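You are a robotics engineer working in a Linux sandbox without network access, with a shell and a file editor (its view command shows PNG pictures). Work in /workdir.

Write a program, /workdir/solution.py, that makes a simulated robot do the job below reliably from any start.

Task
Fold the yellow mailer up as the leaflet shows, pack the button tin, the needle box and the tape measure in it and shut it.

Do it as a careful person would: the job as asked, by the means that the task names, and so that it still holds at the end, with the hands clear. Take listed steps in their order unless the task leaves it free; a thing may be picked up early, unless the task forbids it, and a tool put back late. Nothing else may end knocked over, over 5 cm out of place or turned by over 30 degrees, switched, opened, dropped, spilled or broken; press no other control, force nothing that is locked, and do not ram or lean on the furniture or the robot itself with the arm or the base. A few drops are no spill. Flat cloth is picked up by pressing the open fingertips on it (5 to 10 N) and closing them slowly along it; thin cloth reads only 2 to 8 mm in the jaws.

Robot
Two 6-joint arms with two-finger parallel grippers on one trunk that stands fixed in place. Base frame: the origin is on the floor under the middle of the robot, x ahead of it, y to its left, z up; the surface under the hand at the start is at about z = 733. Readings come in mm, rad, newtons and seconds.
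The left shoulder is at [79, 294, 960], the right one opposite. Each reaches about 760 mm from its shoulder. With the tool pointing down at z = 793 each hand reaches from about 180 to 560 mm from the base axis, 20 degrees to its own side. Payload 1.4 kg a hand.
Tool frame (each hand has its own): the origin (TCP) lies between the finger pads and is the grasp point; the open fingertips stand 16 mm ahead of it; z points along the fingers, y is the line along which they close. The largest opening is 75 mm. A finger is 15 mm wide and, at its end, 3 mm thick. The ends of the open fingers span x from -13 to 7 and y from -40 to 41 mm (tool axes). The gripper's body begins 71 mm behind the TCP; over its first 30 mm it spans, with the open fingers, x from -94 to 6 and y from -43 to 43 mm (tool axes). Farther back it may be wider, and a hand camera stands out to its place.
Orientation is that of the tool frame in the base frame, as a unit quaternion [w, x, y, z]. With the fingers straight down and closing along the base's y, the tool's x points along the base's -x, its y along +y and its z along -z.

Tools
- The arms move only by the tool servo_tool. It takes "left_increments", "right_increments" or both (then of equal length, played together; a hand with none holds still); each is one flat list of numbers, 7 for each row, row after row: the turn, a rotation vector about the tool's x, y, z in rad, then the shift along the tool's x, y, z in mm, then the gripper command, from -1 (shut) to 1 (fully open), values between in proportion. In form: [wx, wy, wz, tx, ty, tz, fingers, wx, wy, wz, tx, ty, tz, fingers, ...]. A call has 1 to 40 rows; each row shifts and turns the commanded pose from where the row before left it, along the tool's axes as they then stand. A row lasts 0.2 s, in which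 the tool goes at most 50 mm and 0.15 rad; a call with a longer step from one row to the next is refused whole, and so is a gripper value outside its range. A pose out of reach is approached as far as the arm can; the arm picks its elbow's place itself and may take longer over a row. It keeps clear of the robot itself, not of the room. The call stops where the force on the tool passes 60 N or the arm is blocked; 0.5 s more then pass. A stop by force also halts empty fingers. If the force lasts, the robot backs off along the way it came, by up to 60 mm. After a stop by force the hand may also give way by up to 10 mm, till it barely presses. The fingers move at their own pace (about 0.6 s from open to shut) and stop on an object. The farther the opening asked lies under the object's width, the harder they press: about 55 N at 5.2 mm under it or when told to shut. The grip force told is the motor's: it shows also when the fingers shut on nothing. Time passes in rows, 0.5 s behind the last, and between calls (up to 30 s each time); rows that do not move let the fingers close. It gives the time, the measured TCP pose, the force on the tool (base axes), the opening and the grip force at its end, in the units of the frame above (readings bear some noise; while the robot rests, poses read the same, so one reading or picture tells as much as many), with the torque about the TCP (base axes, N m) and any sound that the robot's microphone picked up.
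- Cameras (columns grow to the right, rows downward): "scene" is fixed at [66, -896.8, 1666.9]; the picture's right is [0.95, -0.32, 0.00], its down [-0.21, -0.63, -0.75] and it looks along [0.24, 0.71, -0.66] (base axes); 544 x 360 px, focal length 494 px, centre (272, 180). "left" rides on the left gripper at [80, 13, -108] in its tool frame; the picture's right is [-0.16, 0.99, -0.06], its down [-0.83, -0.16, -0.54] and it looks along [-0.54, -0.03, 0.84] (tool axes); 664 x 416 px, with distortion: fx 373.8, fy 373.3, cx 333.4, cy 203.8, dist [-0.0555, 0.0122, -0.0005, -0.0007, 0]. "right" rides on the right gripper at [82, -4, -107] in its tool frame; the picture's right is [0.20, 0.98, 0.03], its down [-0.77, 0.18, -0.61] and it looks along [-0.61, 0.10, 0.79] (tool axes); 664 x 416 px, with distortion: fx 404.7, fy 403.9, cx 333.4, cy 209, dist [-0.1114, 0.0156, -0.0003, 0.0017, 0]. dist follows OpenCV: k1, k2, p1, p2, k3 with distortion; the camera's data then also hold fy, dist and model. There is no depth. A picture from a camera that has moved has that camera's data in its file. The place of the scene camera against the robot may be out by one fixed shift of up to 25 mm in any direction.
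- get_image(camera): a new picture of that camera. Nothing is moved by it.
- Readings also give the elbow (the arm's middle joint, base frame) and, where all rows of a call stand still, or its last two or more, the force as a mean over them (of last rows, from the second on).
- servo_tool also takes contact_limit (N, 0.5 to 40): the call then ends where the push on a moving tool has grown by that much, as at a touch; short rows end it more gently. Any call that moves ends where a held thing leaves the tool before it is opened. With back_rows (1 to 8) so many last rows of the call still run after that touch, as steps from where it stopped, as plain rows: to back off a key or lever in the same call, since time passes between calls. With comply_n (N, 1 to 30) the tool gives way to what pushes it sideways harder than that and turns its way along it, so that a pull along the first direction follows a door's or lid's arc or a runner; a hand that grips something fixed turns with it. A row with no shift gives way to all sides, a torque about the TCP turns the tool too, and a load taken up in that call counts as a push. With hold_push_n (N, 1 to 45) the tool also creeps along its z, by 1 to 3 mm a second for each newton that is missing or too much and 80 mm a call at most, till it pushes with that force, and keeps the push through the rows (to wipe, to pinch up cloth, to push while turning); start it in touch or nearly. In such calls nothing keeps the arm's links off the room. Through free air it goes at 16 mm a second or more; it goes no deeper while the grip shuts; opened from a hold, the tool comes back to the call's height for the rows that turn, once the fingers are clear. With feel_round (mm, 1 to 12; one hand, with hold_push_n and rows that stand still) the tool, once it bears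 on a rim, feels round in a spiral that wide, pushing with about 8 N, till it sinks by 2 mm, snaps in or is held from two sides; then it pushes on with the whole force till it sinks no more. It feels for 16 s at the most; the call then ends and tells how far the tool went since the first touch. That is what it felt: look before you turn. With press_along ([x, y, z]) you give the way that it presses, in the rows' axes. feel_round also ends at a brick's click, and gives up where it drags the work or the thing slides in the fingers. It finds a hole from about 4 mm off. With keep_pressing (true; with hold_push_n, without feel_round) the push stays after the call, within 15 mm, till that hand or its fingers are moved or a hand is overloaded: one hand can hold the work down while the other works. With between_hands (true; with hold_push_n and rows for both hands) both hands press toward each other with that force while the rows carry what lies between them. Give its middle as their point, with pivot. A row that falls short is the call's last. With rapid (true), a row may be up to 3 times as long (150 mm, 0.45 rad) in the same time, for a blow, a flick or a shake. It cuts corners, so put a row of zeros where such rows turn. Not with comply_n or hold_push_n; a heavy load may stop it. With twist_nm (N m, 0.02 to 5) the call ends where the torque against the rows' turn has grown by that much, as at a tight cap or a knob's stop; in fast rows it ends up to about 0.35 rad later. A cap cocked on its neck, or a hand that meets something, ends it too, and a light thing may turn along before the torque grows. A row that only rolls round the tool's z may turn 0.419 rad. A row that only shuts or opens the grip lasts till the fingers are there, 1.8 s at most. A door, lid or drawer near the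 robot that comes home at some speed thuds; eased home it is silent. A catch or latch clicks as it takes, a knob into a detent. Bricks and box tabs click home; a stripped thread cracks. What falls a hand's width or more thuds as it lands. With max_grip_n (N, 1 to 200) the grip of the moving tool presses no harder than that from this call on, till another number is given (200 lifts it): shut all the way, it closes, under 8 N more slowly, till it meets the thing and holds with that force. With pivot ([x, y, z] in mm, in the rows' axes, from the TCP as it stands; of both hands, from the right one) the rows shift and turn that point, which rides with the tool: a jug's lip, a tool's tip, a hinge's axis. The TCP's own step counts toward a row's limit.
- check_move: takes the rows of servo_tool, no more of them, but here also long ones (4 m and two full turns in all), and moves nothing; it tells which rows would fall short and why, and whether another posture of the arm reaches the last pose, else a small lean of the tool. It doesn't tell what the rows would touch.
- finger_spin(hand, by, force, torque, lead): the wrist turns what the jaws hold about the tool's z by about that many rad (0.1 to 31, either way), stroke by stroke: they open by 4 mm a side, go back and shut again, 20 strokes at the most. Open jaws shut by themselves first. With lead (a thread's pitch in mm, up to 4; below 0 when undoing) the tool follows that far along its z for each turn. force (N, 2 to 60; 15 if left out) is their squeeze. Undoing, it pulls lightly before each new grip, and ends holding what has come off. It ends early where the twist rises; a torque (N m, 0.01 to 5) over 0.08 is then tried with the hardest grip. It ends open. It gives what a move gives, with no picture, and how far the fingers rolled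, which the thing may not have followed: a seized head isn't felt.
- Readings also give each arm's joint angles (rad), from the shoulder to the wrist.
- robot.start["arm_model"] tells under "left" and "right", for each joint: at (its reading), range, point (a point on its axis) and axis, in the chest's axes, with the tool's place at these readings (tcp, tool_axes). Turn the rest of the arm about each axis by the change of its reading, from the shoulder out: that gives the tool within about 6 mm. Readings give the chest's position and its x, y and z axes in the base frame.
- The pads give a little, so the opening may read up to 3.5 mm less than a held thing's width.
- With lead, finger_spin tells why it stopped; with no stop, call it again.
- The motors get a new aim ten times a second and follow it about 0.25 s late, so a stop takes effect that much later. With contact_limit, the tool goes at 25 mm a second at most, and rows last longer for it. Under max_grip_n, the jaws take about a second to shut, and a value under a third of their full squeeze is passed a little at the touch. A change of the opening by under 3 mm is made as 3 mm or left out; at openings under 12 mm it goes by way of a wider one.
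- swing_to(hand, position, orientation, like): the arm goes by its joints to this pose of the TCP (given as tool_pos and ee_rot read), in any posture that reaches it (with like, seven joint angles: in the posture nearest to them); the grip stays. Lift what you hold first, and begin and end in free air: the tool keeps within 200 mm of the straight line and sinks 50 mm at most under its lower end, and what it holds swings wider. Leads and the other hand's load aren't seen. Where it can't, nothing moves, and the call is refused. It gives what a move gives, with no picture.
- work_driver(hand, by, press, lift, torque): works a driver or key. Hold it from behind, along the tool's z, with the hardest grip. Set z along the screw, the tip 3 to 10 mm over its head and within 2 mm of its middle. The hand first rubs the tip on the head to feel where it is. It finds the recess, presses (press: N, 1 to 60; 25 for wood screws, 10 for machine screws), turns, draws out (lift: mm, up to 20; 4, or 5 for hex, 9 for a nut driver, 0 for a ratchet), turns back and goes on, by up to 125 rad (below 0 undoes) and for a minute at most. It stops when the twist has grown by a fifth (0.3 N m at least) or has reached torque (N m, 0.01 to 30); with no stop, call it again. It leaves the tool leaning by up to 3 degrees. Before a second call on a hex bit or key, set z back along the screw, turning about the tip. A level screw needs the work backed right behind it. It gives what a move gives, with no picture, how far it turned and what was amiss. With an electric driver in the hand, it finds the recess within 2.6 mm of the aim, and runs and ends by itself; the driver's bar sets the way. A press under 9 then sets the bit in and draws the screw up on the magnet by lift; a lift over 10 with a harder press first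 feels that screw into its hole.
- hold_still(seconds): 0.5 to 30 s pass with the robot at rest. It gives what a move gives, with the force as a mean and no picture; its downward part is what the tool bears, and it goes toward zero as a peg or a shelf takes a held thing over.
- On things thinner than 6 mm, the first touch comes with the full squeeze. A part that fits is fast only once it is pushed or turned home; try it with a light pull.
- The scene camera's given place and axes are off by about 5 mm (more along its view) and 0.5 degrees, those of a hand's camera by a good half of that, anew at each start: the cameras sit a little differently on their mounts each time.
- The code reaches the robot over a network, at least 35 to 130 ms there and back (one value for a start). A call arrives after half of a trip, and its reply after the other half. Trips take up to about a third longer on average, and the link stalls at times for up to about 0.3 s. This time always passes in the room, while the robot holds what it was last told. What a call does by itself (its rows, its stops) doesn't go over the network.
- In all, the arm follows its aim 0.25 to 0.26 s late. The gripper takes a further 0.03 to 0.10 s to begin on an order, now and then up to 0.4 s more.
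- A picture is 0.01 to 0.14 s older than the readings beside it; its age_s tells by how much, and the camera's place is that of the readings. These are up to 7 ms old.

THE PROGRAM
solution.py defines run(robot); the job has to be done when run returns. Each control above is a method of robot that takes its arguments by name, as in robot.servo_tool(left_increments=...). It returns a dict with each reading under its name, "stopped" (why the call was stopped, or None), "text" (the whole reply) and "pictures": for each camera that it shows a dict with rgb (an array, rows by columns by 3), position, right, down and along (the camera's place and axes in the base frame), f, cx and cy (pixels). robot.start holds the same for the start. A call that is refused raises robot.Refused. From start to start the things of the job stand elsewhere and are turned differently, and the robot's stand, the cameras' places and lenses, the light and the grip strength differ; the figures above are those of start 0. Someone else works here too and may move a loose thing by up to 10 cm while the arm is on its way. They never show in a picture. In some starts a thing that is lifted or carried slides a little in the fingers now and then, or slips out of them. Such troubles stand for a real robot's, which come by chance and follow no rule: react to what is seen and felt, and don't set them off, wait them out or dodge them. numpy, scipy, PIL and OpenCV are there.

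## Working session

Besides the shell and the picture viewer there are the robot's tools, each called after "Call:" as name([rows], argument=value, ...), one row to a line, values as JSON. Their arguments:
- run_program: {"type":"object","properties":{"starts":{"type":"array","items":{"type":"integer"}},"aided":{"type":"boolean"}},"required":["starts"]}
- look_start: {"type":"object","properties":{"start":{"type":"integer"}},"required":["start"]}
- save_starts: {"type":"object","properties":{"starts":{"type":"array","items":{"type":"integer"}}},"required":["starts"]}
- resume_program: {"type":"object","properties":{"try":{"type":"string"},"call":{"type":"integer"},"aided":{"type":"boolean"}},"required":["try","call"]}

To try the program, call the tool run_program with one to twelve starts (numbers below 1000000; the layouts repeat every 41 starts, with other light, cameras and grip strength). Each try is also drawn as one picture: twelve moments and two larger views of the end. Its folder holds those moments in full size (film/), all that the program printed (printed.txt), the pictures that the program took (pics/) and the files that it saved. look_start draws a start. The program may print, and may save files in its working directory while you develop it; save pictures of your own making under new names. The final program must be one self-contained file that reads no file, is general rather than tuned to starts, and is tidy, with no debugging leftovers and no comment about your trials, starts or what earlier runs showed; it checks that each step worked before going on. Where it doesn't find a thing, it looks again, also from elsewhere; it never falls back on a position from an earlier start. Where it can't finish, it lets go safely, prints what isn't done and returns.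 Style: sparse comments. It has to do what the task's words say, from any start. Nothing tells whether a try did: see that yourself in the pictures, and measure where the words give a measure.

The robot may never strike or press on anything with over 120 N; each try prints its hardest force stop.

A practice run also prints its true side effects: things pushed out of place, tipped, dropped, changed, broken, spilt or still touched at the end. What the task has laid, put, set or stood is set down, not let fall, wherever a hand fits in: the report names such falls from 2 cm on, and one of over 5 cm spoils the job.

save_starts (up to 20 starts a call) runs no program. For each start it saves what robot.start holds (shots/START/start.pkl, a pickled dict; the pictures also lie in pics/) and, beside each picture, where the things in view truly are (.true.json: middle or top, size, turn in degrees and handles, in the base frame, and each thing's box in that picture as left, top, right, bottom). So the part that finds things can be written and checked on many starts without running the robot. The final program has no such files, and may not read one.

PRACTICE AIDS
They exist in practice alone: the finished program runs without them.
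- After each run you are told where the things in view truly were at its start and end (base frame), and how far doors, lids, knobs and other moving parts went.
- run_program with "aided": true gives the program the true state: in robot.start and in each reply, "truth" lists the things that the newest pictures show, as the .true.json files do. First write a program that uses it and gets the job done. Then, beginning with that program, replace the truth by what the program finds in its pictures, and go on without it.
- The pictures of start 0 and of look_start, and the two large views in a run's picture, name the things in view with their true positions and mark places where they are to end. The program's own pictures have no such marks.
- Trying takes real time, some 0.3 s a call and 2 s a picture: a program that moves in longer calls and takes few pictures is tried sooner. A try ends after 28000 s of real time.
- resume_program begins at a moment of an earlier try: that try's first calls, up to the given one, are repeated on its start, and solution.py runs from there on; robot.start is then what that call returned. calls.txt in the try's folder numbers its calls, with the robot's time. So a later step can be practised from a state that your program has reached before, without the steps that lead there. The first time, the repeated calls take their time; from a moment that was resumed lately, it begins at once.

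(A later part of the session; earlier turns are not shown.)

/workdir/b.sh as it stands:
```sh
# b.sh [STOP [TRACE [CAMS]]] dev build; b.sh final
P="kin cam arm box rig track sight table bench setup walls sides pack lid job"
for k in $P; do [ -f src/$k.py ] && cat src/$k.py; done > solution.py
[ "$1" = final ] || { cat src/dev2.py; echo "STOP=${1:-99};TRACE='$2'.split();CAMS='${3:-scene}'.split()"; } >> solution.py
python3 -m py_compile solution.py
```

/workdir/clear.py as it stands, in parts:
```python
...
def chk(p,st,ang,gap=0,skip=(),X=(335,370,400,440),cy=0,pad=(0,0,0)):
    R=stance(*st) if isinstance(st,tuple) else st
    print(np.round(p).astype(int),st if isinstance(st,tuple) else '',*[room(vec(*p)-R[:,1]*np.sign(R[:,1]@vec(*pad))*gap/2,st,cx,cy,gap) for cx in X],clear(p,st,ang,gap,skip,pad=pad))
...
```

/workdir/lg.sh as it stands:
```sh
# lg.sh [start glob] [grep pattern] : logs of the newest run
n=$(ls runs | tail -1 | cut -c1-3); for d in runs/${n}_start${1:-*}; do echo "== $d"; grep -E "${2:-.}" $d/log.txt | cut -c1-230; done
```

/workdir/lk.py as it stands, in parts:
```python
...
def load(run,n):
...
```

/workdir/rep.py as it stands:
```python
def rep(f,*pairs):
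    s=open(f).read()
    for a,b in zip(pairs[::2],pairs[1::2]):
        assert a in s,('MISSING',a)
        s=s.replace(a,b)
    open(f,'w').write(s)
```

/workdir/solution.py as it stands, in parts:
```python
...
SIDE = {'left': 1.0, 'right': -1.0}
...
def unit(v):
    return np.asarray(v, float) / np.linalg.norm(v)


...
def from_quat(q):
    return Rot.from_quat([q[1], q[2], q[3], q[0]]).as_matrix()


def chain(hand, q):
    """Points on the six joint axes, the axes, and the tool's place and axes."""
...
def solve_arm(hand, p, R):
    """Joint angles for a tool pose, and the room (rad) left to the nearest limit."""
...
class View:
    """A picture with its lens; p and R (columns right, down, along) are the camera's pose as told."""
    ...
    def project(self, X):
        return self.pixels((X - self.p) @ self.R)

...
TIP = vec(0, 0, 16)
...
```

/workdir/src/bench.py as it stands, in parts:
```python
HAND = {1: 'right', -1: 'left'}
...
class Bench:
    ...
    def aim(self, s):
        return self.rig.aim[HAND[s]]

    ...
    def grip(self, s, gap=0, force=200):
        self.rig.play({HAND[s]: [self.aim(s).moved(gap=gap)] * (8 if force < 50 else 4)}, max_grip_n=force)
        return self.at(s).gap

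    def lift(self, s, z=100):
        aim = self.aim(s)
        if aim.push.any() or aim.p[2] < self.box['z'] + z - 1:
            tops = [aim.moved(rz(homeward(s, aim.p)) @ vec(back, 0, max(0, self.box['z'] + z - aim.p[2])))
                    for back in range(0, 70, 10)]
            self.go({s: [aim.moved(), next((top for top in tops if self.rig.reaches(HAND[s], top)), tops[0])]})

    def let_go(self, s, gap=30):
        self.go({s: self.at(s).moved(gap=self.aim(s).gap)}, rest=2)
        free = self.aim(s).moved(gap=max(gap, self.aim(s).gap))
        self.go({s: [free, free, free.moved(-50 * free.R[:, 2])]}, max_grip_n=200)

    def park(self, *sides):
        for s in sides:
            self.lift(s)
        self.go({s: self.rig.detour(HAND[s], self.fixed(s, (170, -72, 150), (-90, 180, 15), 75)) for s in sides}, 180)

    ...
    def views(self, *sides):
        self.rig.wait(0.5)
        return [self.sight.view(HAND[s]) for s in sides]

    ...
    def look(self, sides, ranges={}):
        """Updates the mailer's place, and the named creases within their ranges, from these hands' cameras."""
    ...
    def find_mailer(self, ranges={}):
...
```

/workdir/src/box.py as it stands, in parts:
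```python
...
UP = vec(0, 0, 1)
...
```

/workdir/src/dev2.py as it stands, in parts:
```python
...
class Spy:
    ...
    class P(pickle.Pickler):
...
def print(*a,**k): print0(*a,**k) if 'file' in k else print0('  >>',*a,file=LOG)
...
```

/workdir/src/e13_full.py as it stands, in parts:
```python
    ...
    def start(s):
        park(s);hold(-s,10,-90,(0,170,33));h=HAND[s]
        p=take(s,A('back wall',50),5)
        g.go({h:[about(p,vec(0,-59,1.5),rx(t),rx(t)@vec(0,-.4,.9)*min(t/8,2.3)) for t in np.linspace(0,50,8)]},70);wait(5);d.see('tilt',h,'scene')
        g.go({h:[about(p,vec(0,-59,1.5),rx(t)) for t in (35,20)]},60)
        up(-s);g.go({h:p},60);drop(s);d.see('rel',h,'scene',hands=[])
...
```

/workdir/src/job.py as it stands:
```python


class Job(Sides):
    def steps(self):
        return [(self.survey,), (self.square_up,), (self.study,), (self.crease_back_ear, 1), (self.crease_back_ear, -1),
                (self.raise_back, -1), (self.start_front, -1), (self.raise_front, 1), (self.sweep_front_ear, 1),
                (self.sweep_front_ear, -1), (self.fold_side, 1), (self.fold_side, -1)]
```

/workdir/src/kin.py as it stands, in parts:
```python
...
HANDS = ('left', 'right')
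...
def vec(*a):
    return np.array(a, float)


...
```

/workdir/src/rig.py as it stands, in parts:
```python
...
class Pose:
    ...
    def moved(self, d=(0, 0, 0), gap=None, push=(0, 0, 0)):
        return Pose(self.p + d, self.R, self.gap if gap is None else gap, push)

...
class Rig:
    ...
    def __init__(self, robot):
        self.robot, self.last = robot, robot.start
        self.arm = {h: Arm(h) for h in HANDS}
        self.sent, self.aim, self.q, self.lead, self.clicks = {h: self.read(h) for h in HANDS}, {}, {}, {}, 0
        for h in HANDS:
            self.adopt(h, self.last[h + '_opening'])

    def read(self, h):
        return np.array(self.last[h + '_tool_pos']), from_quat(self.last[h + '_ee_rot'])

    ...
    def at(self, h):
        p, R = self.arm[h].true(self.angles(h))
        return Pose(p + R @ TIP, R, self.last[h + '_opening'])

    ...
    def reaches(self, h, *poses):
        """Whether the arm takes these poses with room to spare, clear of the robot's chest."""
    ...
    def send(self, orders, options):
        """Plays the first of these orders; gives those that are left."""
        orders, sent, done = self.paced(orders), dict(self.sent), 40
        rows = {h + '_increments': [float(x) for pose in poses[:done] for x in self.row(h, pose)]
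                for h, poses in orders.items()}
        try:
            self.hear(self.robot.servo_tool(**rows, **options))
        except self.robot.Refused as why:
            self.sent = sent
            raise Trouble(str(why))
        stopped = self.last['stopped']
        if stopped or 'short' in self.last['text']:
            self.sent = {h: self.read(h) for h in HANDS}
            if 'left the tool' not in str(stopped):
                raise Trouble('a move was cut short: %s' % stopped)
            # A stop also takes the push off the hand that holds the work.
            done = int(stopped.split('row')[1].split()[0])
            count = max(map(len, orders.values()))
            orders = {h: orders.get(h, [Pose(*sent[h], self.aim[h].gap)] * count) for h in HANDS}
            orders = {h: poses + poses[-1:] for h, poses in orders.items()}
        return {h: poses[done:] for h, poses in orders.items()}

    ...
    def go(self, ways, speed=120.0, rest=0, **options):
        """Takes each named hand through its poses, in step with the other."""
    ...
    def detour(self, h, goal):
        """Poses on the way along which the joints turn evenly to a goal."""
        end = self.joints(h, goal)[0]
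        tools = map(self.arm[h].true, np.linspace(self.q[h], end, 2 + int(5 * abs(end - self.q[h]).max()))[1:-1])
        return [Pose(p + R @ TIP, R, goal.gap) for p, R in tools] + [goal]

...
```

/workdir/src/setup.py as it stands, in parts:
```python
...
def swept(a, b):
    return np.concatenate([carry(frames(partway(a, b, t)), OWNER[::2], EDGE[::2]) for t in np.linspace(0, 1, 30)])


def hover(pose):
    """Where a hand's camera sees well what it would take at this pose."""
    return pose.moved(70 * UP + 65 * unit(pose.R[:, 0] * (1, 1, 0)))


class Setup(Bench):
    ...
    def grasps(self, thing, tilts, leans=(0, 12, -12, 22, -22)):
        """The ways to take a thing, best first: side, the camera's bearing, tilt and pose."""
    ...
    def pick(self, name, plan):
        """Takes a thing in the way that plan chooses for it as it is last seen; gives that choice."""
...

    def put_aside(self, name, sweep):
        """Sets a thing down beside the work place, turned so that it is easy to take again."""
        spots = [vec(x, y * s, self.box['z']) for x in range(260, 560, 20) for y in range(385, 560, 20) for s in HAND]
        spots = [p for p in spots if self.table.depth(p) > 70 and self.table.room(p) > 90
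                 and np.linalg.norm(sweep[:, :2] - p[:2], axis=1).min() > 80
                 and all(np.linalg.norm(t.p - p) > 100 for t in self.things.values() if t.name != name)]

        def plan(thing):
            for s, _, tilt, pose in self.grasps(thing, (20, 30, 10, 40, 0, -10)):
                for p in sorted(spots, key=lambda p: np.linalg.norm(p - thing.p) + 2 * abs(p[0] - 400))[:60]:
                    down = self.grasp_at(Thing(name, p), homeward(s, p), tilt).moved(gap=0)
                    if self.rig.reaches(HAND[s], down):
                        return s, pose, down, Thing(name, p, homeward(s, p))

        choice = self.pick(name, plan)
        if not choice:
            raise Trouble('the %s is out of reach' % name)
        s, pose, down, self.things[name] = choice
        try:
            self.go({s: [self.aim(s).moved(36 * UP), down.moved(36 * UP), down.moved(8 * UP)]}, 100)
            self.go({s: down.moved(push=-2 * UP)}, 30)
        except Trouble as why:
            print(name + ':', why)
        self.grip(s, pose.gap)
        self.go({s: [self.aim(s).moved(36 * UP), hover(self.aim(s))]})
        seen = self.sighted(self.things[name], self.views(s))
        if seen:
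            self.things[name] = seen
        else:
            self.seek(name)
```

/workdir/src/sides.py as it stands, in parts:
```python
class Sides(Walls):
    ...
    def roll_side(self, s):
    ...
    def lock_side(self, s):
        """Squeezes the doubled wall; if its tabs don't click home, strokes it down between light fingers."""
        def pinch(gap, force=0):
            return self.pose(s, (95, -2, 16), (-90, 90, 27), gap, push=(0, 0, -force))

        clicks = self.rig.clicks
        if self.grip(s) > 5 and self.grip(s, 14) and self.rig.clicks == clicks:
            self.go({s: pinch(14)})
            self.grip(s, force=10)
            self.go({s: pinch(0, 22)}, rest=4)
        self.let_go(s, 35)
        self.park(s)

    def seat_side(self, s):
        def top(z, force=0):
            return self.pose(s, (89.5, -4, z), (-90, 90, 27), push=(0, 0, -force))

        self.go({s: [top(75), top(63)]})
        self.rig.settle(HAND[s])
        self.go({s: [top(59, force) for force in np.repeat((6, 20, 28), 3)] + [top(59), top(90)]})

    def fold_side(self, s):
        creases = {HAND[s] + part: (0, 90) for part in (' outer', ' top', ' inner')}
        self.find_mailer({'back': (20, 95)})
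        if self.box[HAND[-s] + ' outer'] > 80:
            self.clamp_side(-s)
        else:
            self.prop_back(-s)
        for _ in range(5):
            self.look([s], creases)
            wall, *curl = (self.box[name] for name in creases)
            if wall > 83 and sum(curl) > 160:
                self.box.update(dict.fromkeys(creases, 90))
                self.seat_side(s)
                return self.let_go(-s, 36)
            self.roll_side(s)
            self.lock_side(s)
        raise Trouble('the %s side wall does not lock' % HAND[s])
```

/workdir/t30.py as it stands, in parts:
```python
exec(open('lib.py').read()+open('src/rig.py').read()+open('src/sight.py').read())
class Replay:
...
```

View /workdir/pics/m.png

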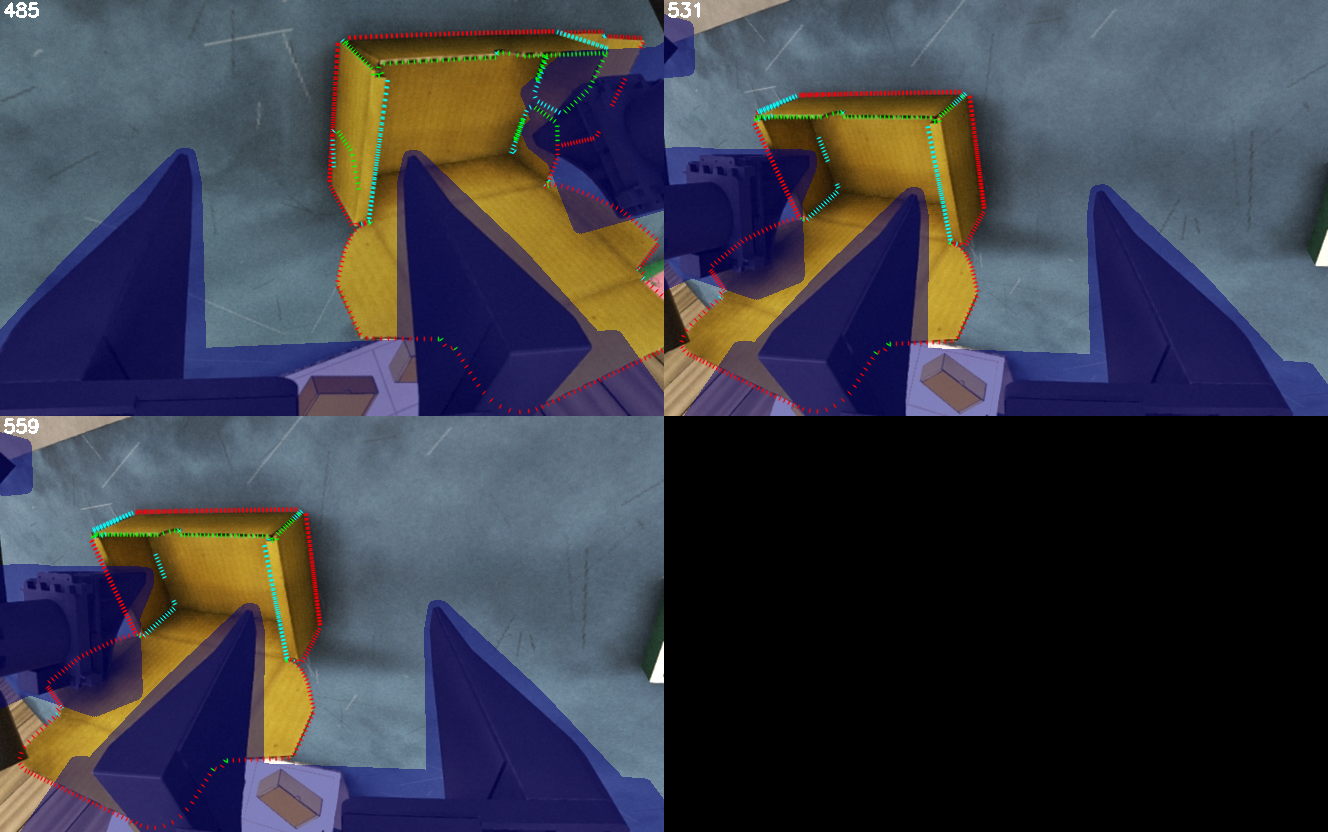

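```bash
cd /workdir
python3 - <<'E'
from rep import rep
rep('src/sides.py','''        for _ in range(5):
            self.look([s], creases)
            wall, *curl = (self.box[name] for name in creases)
            if wall > 83 and sum(curl) > 160:
                self.box.update(dict.fromkeys(creases, 90))
                self.seat_side(s)
                return self.let_go(-s, 36)
            self.roll_side(s)
            self.lock_side(s)
''','''        clicks, presses = self.rig.clicks, 0
        for _ in range(7):
            self.look([s], creases)
            wall, *curl = (self.box[name] for name in creases)
            if wall > 83 and sum(curl) > 135:
                self.seat_side(s)
                presses += 1
                if self.rig.clicks >= clicks + 2 or presses == 3:
                    self.box.update(dict.fromkeys([*creases, HAND[s] + ' back ear', HAND[s] + ' front ear'], 90))
                    return self.let_go(-s, 36)
            else:
                self.roll_side(s)
                self.lock_side(s)
                presses = 0
            self.park(s)
''','''        self.let_go(s, 35)
        self.park(s)
''','''        self.let_go(s, 35)
''')
rep('src/rig.py',"""        self.sent, self.aim, self.q, self.lead, self.clicks = {h: self.read(h) for h in HANDS}, {}, {}, {}, 0
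""","""        self.sent, self.aim, self.q, self.lead = {h: self.read(h) for h in HANDS}, {}, {}, {}
        self.clicks, self.laden = 0, False
""","if 'left the tool' not in str(stopped):","if self.laden or 'left the tool' not in str(stopped):")
rep('src/setup.py','''        s, pose, down, self.things[name] = choice
        try:
            self.go({s: [self.aim(s).moved(36 * UP), down.moved(36 * UP), down.moved(8 * UP)]}, 100)
            self.go({s: down.moved(push=-2 * UP)}, 30)
        except Trouble as why:
            print(name + ':', why)
        self.grip(s, pose.gap)
        self.go({s: [self.aim(s).moved(36 * UP), hover(self.aim(s))]})
''','''        s, pose, down, self.things[name] = choice
        self.deliver(s, name, [down.moved(36 * UP), down.moved(8 * UP)], [down])
        self.grip(s, pose.gap)
        self.go({s: [self.aim(s).moved(36 * UP), hover(self.aim(s))]})
''','''    def put_aside(self, name, sweep):
''','''    def deliver(self, s, name, way, landing):
        """Carries a thing low over the table, then along a way, and sets it down; tells whether it stayed held."""
        width, self.rig.laden = self.at(s).gap, True
        try:
            self.go({s: self.aim(s).moved(36 * UP)}, 70)
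            level = [pose.moved((way[0].p - pose.p) * UP) for pose in self.rig.detour(HAND[s], way[0])]
            self.go({s: level + way[1:]}, 100)
            self.go({s: [pose.moved(push=-2 * UP) for pose in landing]}, 30, rest=1)
            return self.at(s).gap > 0.7 * width
        except Trouble as why:
            print('%s: %s' % (name, why))
            return False
        finally:
            self.rig.laden, self.things[name].p = False, vec(*self.at(s).p[:2], self.box['z'])

    def put_aside(self, name, sweep):
''')
rep('src/job.py','class Job(Sides)','class Job(Pack)',"(self.fold_side, 1), (self.fold_side, -1)]","(self.fold_side, 1), (self.fold_side, -1),\n                *((self.pack, name) for name in LAYOUT)]")
E
cat > src/pack.py <<'E'


# Where each thing is set down in the tray, and how far it is then slid toward the middle.
LAYOUT = {'button tin': (50, -4, 0), 'needle box': (-8, 2, 0), 'tape measure': (-57, -4, 10)}


class Pack(Sides):
    end = 1

    def stowing(self, thing):
        """How to take a thing so that the hand fits into the tray with it."""
        x, y, slide = LAYOUT[thing.name]
        for s, _, tilt, pose in self.grasps(thing, (20, 30) if thing.round else (30, 38), (0, 12, -12)):
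            if thing.name == next(iter(LAYOUT)):
                self.end = s
            axes, k = (0, 180, tilt) if thing.round else (-90, 90, tilt), s * self.end
            way = [self.pose(s, p, axes) for p in ((230, -15, 42), (165, -15, 42), (140, -12, 84), (k * x, y - 6, 84),
                                                   (k * x, y, 50), (k * x, y, 9), (k * (x + slide), y, 9))]
            if self.rig.reaches(HAND[s], *way):
                return s, pose, way

    def peek(self, s):
        self.lift(s)
        self.go({s: self.pose(s, (45, -18, 100), (0, 180, 5), 75)})
        return self.views(s)

    def pack(self, name):
        self.find_mailer()
        choice = self.pick(name, self.stowing)
        if not choice:
            self.put_aside(name, swept(self.box, self.box))
            choice = self.pick(name, self.stowing)
        s, _, way = choice
        self.deliver(s, name, way[:-2], way[-2:])
        self.grip(s, self.at(s).gap + 9)
        self.go({s: [pose.moved(gap=self.aim(s).gap) for pose in way[4:2:-1]]}, 70)
        self.peek(s)
E
sh b.sh 99 "deliver pack" "left right scene" && python3 - <<'E'
exec(open('clear.py').read())
A={'front':90,'back':90,**{h+k:90 for h in('left','right') for k in(' outer',' top',' inner',' back ear',' front ear')}}
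for st,g,P in(((0,180,20),61,[(50,-4,9),(-57,-4,9),(57,-4,9)]),((0,180,30),61,[(50,-4,9),(-57,-4,9),(57,-4,9)]),((-90,90,30),43,[(8,2,9),(-8,2,9)]),((-90,90,38),43,[(8,2,9),(-8,2,9)])):
    for p in [(230,-15,42),(165,-15,42),(140,-12,84),(P[1][0],P[1][1]-6,84)]+P: chk(p,st,A,g,X=(360,380,405,440))
chk((45,-18,100),(0,180,5),A,75)
E
```

```text
[230 -15  42] (0, 180, 20)   38:5    37:5    36:5    36:5  {}
[165 -15  42] (0, 180, 20)   48:2    49:5    48:5    46:5  {}
[140 -12  84] (0, 180, 20)   53:3    51:3    48:3    44:3  {}
[-57 -10  84] (0, 180, 20)   47:3    44:3    37:s    22:s  {}
[50 -4  9] (0, 180, 20)   63:2    64:3    60:3    55:3  {'base/fin': 4, 'front/fin': 3, 'lid/fin': 6, 'right wing/fin': 6}
[-57  -4   9] (0, 180, 20)   59:3    52:s    42:s    27:s  {'base/fin': 4, 'front/fin': 3, 'lid/fin': 6, 'left top/fin': 8, 'left inner/fin': 8, 'left wing/fin': 6}
[57 -4  9] (0, 180, 20)   62:2    64:5    61:3    55:3  {'base/fin': 4, 'front/fin': 3, 'lid/fin': 6, 'right wing/fin': 6}
[230 -15  42] (0, 180, 30)   31:5    31:5    31:5    31:5  {}
[165 -15  42] (0, 180, 30)   45:2    45:5    43:5    42:5  {}
[140 -12  84] (0, 180, 30)   50:2    49:5    48:5    46:5  {}
[-57 -10  84] (0, 180, 30)   61:3    58:3    54:3    39:s  {}
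[50 -4  9] (0, 180, 30)   56:2    61:2    61:5    59:5  {'base/fin': 3, 'front/fin': 1, 'lid/fin': 6, 'right top/fin': 5, 'right inner/fin': 5, 'right wing/fin': 6}
[-57  -4   9] (0, 180, 30)   67:4    66:4    59:s    43:s  {'base/fin': 3, 'front/fin': 1, 'lid/fin': 6, 'right top/cam': 7, 'right inner/cam': 7, 'left wing/fin': 6}
[57 -4  9] (0, 180, 30)   55:2    60:2    60:5    58:5  {'base/fin': 3, 'front/fin': 1, 'lid/fin': 6, 'right outer/fin': 5, 'right top/fin': -1, 'right inner/fin': -1, 'right back ear/fin': 3, 'right front ear/fin': 3, 'right wing/fin': 6}
[230 -15  42] (-90, 90, 30)   25:2    30:2    35:2    44:2  {}
[165 -15  42] (-90, 90, 30)   32:2    36:2    42:2    50:2  {}
[140 -12  84] (-90, 90, 30)   40:2    44:2    49:2    56:2  {}
[-8 -4 84] (-90, 90, 30)   60:3    60:3    59:3    57:3  {}
[8 2 9] (-90, 90, 30)   63:2    66:4    67:4    68:4  {'base/fin': 3, 'lid/fin': 7}
[-8  2  9] (-90, 90, 30)   65:4    65:4    66:4    64:s  {'base/fin': 3, 'lid/fin': 7}
[230 -15  42] (-90, 90, 38)   17:2    21:2    27:2    35:2  {}
[165 -15  42] (-90, 90, 38)   25:2    28:2    33:2    41:2  {}
[140 -12  84] (-90, 90, 38)   32:2    36:2    40:2    48:2  {}
[-8 -4 84] (-90, 90, 38)   57:4    58:4    60:4    61:4  {}
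[8 2 9] (-90, 90, 38)   57:2    59:4    61:4    62:4  {'base/fin': 2}
[-8  2  9] (-90, 90, 38)   58:4    59:4    60:4    62:4  {'base/fin': 2}
[ 45 -18 100] (0, 180, 5)   38:3    35:3    31:3    26:3  {}
```

```bash
cd /workdir && sed -i "s/(50, -4, 0)/(50, -3, 0)/; s/(-57, -4, 10)/(-57, -3, 10)/; s/gap + 9/gap + 7/" src/pack.py && sh b.sh 99 "deliver pack" "left right"
```

```text
(no output)
```

Call:
resume_program(try="078_start7", call=624, aided=true)

```text
start 7: the program ran to its end; ended at 1096 s after 110 calls; force stops 0; side effects: none; picture: runs/079_start7/film.png
truly, at the start (base frame, mm): yellow mailer middle [553.0, -67.0, 728.0], turned 76.0 degrees; button tin middle [671.0, -401.0, 738.0], turned -22.0 degrees; yellow mailer inside top [549.0, -66.0, 729.0], turned 76.0 degrees; needle box middle [584.0, 292.0, 736.0], turned -95.0 degrees; tape measure middle [413.0, 263.0, 736.0], turned -35.0 degrees; yellow mailer right lid wing middle [411.0, 79.0, 728.0], turned to 0.0 degrees (shut 90.0, open 0.0); yellow mailer tuck flap middle [308.0, -5.0, 728.0], turned to -0.0 degrees (shut 90.0, open 0.0); yellow mailer lid middle [386.0, -25.0, 728.0], turned to -0.0 degrees (shut 90.0, open 0.0); yellow mailer right back ear middle [500.0, 71.0, 728.0], turned to 0.0 degrees (shut 90.0, open 0.0); yellow mailer back wall middle [469.0, -46.0, 728.0], turned to -0.0 degrees (shut 90.0, open 0.0); yellow mailer left lid wing middle [359.0, -128.0, 728.0], turned to 0.0 degrees (shut 90.0, open 0.0); yellow mailer right wall top middle [591.0, 85.0, 728.0], turned to 0.0 degrees (shut 90.0, open 0.0); yellow mailer right outer wall middle [584.0, 55.0, 728.0], turned to -0.0 degrees (shut 90.0, open 0.0); yellow mailer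 right inner wall middle [599.0, 115.0, 728.0], turned to 0.0 degrees (shut 90.0, open 0.0); yellow mailer left inner wall middle [507.0, -248.0, 728.0], turned to 0.0 degrees (shut 90.0, open 0.0); yellow mailer left back ear middle [441.0, -163.0, 728.0], turned to 0.0 degrees (shut 90.0, open 0.0)
truly, at the end (base frame, mm): yellow mailer middle [415.0, -8.0, 728.0], turned -87.0 degrees; button tin middle [430.0, -39.0, 741.0], turned 82.0 degrees; yellow mailer inside top [419.0, -8.0, 729.0], turned -87.0 degrees; needle box middle [428.0, 0.0, 747.0], turned 12.0 degrees; tape measure middle [416.0, 34.0, 739.0], turned -115.0 degrees; yellow mailer left wall top middle [409.0, 87.0, 783.0], turned to 94.0 degrees (shut 90.0, open 0.0); yellow mailer lid middle [477.0, -4.0, 840.0], turned to -1.0 degrees (shut 90.0, open 0.0); yellow mailer left lid wing middle [470.0, 102.0, 842.0], turned to 0.0 degrees (shut 90.0, open 0.0); yellow mailer left inner wall middle [410.0, 83.0, 755.0], turned to 85.3 degrees (shut 90.0, open 0.0); yellow mailer left front ear middle [376.0, 85.0, 754.0], turned to 89.5 degrees (shut 90.0, open 0.0); yellow mailer left outer wall middle [409.0, 90.0, 756.0], turned to 89.5 degrees (shut 90.0, open 0.0); yellow mailer front wall middle [356.0, -12.0, 755.0], turned to 89.5 degrees (shut 90.0, open 0.0); yellow mailer left back ear middle [443.0, 89.0, 755.0], turned to 89.5 degrees (shut 90.0, open 0.0); yellow mailer tuck flap middle [480.0, -4.0, 922.0], turned to -0.3 degrees (shut 90.0, open 0.0); yellow mailer back wall middle [474.0, -5.0, 756.0], turned to 89.1 degrees (shut 90.0, open 0.0); yellow mailer right wall top middle [420.0, -103.0, 783.0], turned to 92.2 degrees (shut 90.0, open 0.0)
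truly, parts that move: yellow mailer right lid wing turns from 90 (shut) to 0 (open) degrees: 0 at the start, -0.4 to 0 on the way, -0.3 at the end; yellow mailer tuck flap turns from 90 (shut) to 0 (open) degrees: -0 at the start, -1.2 to -0 on the way, -0.3 at the end; yellow mailer lid turns from 90 (shut) to 0 (open) degrees: -0 at the start, -6.6 to 12.2 on the way, -1 at the end; yellow mailer right back ear turns from 90 (shut) to 0 (open) degrees: 0 at the start, 0 to 89.8 on the way, 89.5 at the end; yellow mailer back wall turns from 90 (shut) to 0 (open) degrees: -0 at the start, -0 to 89.9 on the way, 89.1 at the end; yellow mailer left lid wing turns from 90 (shut) to 0 (open) degrees: 0 at the start, 0 to 0 on the way, 0 at the end; yellow mailer right wall top turns from 90 (shut) to 0 (open) degrees: 0 at the start, -0.1 to 93.7 on the way, 92.2 at the end; yellow mailer right outer wall turns from 90 (shut) to 0 (open) degrees: -0 at the start, -0.5 to 90.4 on the way, 89.5 at the end
```

```bash
cd /workdir && sh lg.sh; ls runs/079_start7/pics | tr '\n' ' '
```

```text
== runs/079_start7
resumed /workdir/ck2/7_393.5_74.4_835.8_384.6_-100.0_812.0_961.6.pkl [ 393.4   74.4  835.8  384.6 -100.   812.2  961.6]
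 630  966s find_mailer 800 0.76: Lo=90 Lt=95 Li=86 box(405,-3,-88) err(3,0,0) r e(-1,2,3) P(0,0,0) g75
 634   button tin (664,-392,720) seen (669,-393,724,15) true(662,-398,738,-22,0)
 638   button tin (669,-393,724) seen (664,-393,726,23) true(662,-398,738,-22,0)
 647  988s   deliver+4: box(405,-3,-88) err(3,0,0) r e(-2,-1,-5) P(0,0,0) g49 l e(0,-7,0) P(0,0,0) g75
 650  995s   deliver+6: box(405,-3,-88) err(3,0,0) l e(0,-7,0) P(0,0,0) g75
  ! 651 ['the right forearm leant on something, up to 10 N']
 653  998s   deliver+7: lid=12 box(405,-3,-88) err(0,0,-1) tilt15 r e(-12,35,33) P(0,0,-2) g49 l e(0,-7,0) P(0,0,0) g75
  ! 654 ['the right forearm leant on something, up to 10 N']
 657 1001s   pack+9: lid=-1 box(405,-3,-88) err(0,2,-2) r e(2,4,2) P(0,0,0) g56 l e(0,-7,0) P(0,0,0) g75
 662 1006s pack: box(405,-3,-88) err(0,2,-2) l e(0,-7,0) P(0,0,0) g75
CK 12 pack button tin call 662
 666 1011s find_mailer 824 0.78: box(408,-5,-86) err(3,0,0)
 670   needle box (405,381,720) seen (404,382,724,9) true(410,383,736,9,0)
 674   needle box (404,382,724) seen (399,383,725,9) true(410,383,736,9,0)
 683 1032s   deliver+4: box(408,-5,-86) err(3,0,0)
 686 1038s   deliver+6: box(408,-5,-86) err(3,0,0) l e(-3,-2,-3) P(0,0,0) g34
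 689 1040s   deliver+7: box(408,-5,-86) err(3,0,0) l e(9,7,24) P(0,0,-2) g34
 693 1044s   pack+9: box(408,-5,-86) err(3,0,0)
 698 1050s pack: box(408,-5,-86) err(3,0,0)
CK 13 pack needle box call 698
 702 1056s find_mailer 836 0.79: box(408,-4,-86) err(3,1,0)
 706   tape measure (408,484,720) seen (406,485,724,0) true(415,486,736,-1,0)
 710   tape measure (406,485,724) seen (404,484,724,7) true(415,486,736,-1,0)
 719 1077s   deliver+4: box(408,-4,-86) err(3,1,0)
 722 1085s   deliver+6: box(408,-4,-86) err(3,1,0) l e(-2,-4,-1) P(0,0,0) g50
  ! 723 ['the left forearm leant on something, up to 9 N']
 725 1087s   deliver+7: lid=-5 box(408,-4,-86) err(3,1,0) tilt3 l e(13,23,23) P(0,0,-2) g50
  ! 726 ['the left forearm leant on something, up to 4 N']
 729 1091s   pack+9: lid=-1 box(408,-4,-86) err(3,1,0)
 734 1096s pack: box(408,-4,-86) err(3,1,0)
CK 14 pack tape measure call 734
real 146s
688_right.json 688_right.png 689_left.json 689_left.png 693_right.json 693_right.png 697_right.json 697_right.png 705_left.json 705_left.png 706_right.json 706_right.png 708_left.json 708_left.png 709_right.json 709_right.png 712_left.json 712_left.png 713_right.json 713_right.png 716_left.json 716_left.png 717_right.json 717_right.png 721_right.json 721_right.png 725_right.json 725_right.png 726_left.json 726_left.png 730_left.json 730_left.png 734_left.json 734_left.png 742_left.json 742_left.png 743_right.json 743_right.png 745_left.json 745_left.png 746_right.json 746_right.png 748_left.json 748_left.png 749_right.json 749_right.png 752_left.json 752_left.png 753_right.json 753_right.png 757_left.json 757_left.png 762_right.json 762_right.png 763_left.json 763_left.png 767_left.json 767_left.png 771_left.json 771_left.png 779_left.json 779_left.png 780_right.json 780_right.png 782_left.json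 782_left.png 783_right.json 783_right.png 785_left.json 785_left.png 786_right.json 786_right.png 789_left.json 789_left.png 790_right.json 790_right.png 794_left.json 794_left.png 
```

View /workdir/runs/079_start7/film.png

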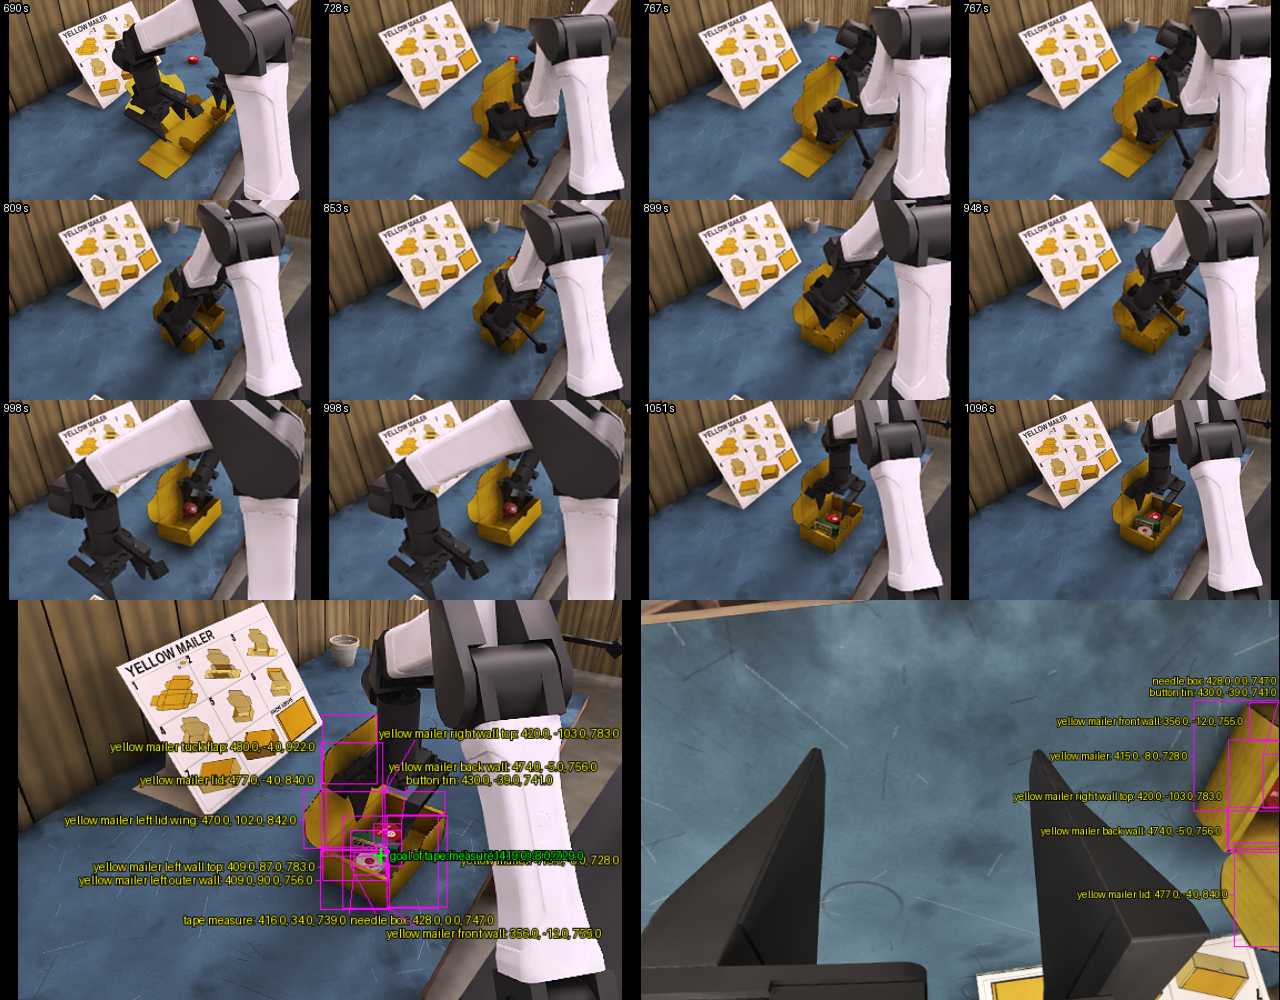

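```bash
cd /workdir && cat mont.py | head -20; cd runs/079_start7/pics && python3 - <<'E'
import cv2,numpy as np
fs='697_right 709_right 712_left 713_right 721_right 734_left 749_right 757_left 771_left 786_right 785_left 794_left'.split()
ims=[cv2.putText(cv2.resize(cv2.imread(f+'.png'),None,fx=.7,fy=.7),f,(5,20),0,.6,(255,255,255),2) for f in fs]
cv2.imwrite('/workdir/pics/m.png',np.vstack([np.hstack(ims[i:i+3]) for i in range(0,12,3)]))
E
```

```text
import cv2,numpy as np,sys,glob
def mont(files,out,cols=2,scale=1.0):
    ims=[cv2.imread(f) for f in files]
    h=max(i.shape[0] for i in ims); w=max(i.shape[1] for i in ims)
    o=[]
    for f,i in zip(files,ims):
        c=np.zeros((h,w,3),np.uint8); c[:i.shape[0],:i.shape[1]]=i
        c=cv2.resize(c,None,fx=scale,fy=scale,interpolation=cv2.INTER_AREA if scale<1 else cv2.INTER_CUBIC)
        cv2.putText(c,f.split('/')[-1][:-4],(3,14),0,0.5,(0,0,0),3);cv2.putText(c,f.split('/')[-1][:-4],(3,14),0,0.5,(255,255,255),1)
        o.append(c)
    while len(o)%cols: o.append(o[0]*0)
    cv2.imwrite(out,np.vstack([np.hstack(o[i:i+cols]) for i in range(0,len(o),cols)]))
if __name__=='__main__':
    mont(sys.argv[3:],'/workdir/pics/m.png',int(sys.argv[1]),float(sys.argv[2]))
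```

View /workdir/pics/m.png

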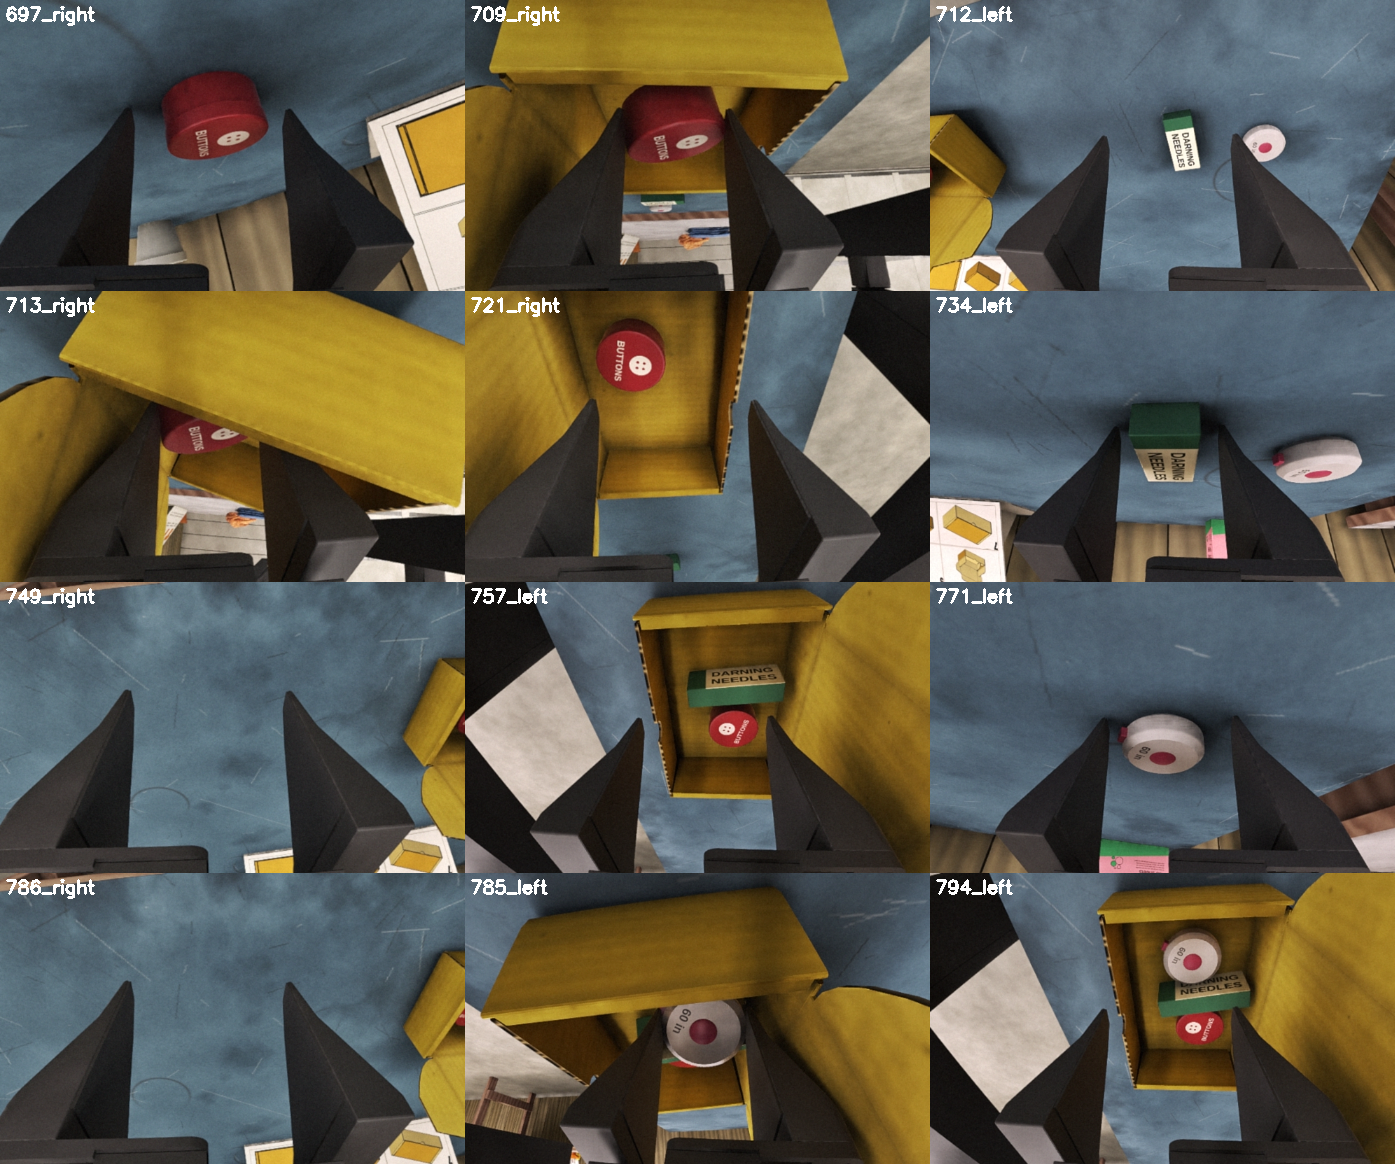

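```bash
cd /workdir && cat > t37.py <<'E'
import pickle
exec(open('solution.py').read().split('import pickle')[0])
ims=[]
for n in (0,3,5,7,9,11,13,20,22):
    S=pickle.load(open(f'shots/{n}/start.pkl','rb'));v=View(S['pictures']['scene'])
    h=min(HANDS,key=lambda h:np.linalg.norm(v.p-S[h+'_tool_pos']))
    q=solve_arm(h,np.array(S[h+'_tool_pos']),from_quat(S[h+'_ee_rot']))[0];P,A,p,R=chain(h,q)
    z=A[4]*SIDE[h];x=unit(P[4]-P[3]);y=np.cross(z,x);K=3
    im=cv2.resize((255*(v.rgb[:,:,::-1]/255.)**.6).astype('u1'),None,fx=K,fy=K,interpolation=cv2.INTER_CUBIC)
    U=lambda X:((v.project(np.array(X))[0]+.5)*K).astype('i4')
    for d in (40,90): cv2.polylines(im,[U([P[4]+d*z+30*(np.cos(a)*x+np.sin(a)*y) for a in np.arange(0,6.3,.2)])],True,(0,0,255))
    for d in (-100,-166,-196): cv2.polylines(im,[U([p+R@(-44+30*np.cos(a),30*np.sin(a),d) for a in np.arange(0,6.3,.2)])],True,(0,255,0))
    cv2.polylines(im,[U([*P[1:5],p+R@(-44,0,-60),p+R@TIP])],False,(255,0,0))
    c=U([P[4]])[0];im=cv2.copyMakeBorder(im,400,400,400,400,0);ims.append(im[c[1]+260:c[1]+560,c[0]+220:c[0]+580]);print(n,h,c//K,v.p.round(),ims[-1].shape)
ims=[i for i in ims if i.shape==(300,360,3)][:6]
cv2.imwrite('pics/m.png',np.vstack([np.hstack(ims[i:i+3]) for i in (0,3)]))
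E
python3 t37.py
```

```text
0 right [286  98] [  66. -897. 1667.] (300, 360, 3)
3 right [186 -22] [ 124. -688. 1378.] (300, 360, 3)
5 right [265  65] [ 200. -823. 1423.] (300, 360, 3)
7 left [339   7] [  66.  595. 1339.] (300, 360, 3)
9 left [297 101] [ 211.  509. 1497.] (300, 360, 3)
11 left [ 26 281] [ -42.  363. 1680.] (300, 360, 3)
13 right [175  46] [ 566. -652. 1450.] (300, 360, 3)
20 right [204 112] [   65. -1160.  2036.] (300, 360, 3)
22 right [241 104] [ 217. -686. 1562.] (300, 360, 3)
```

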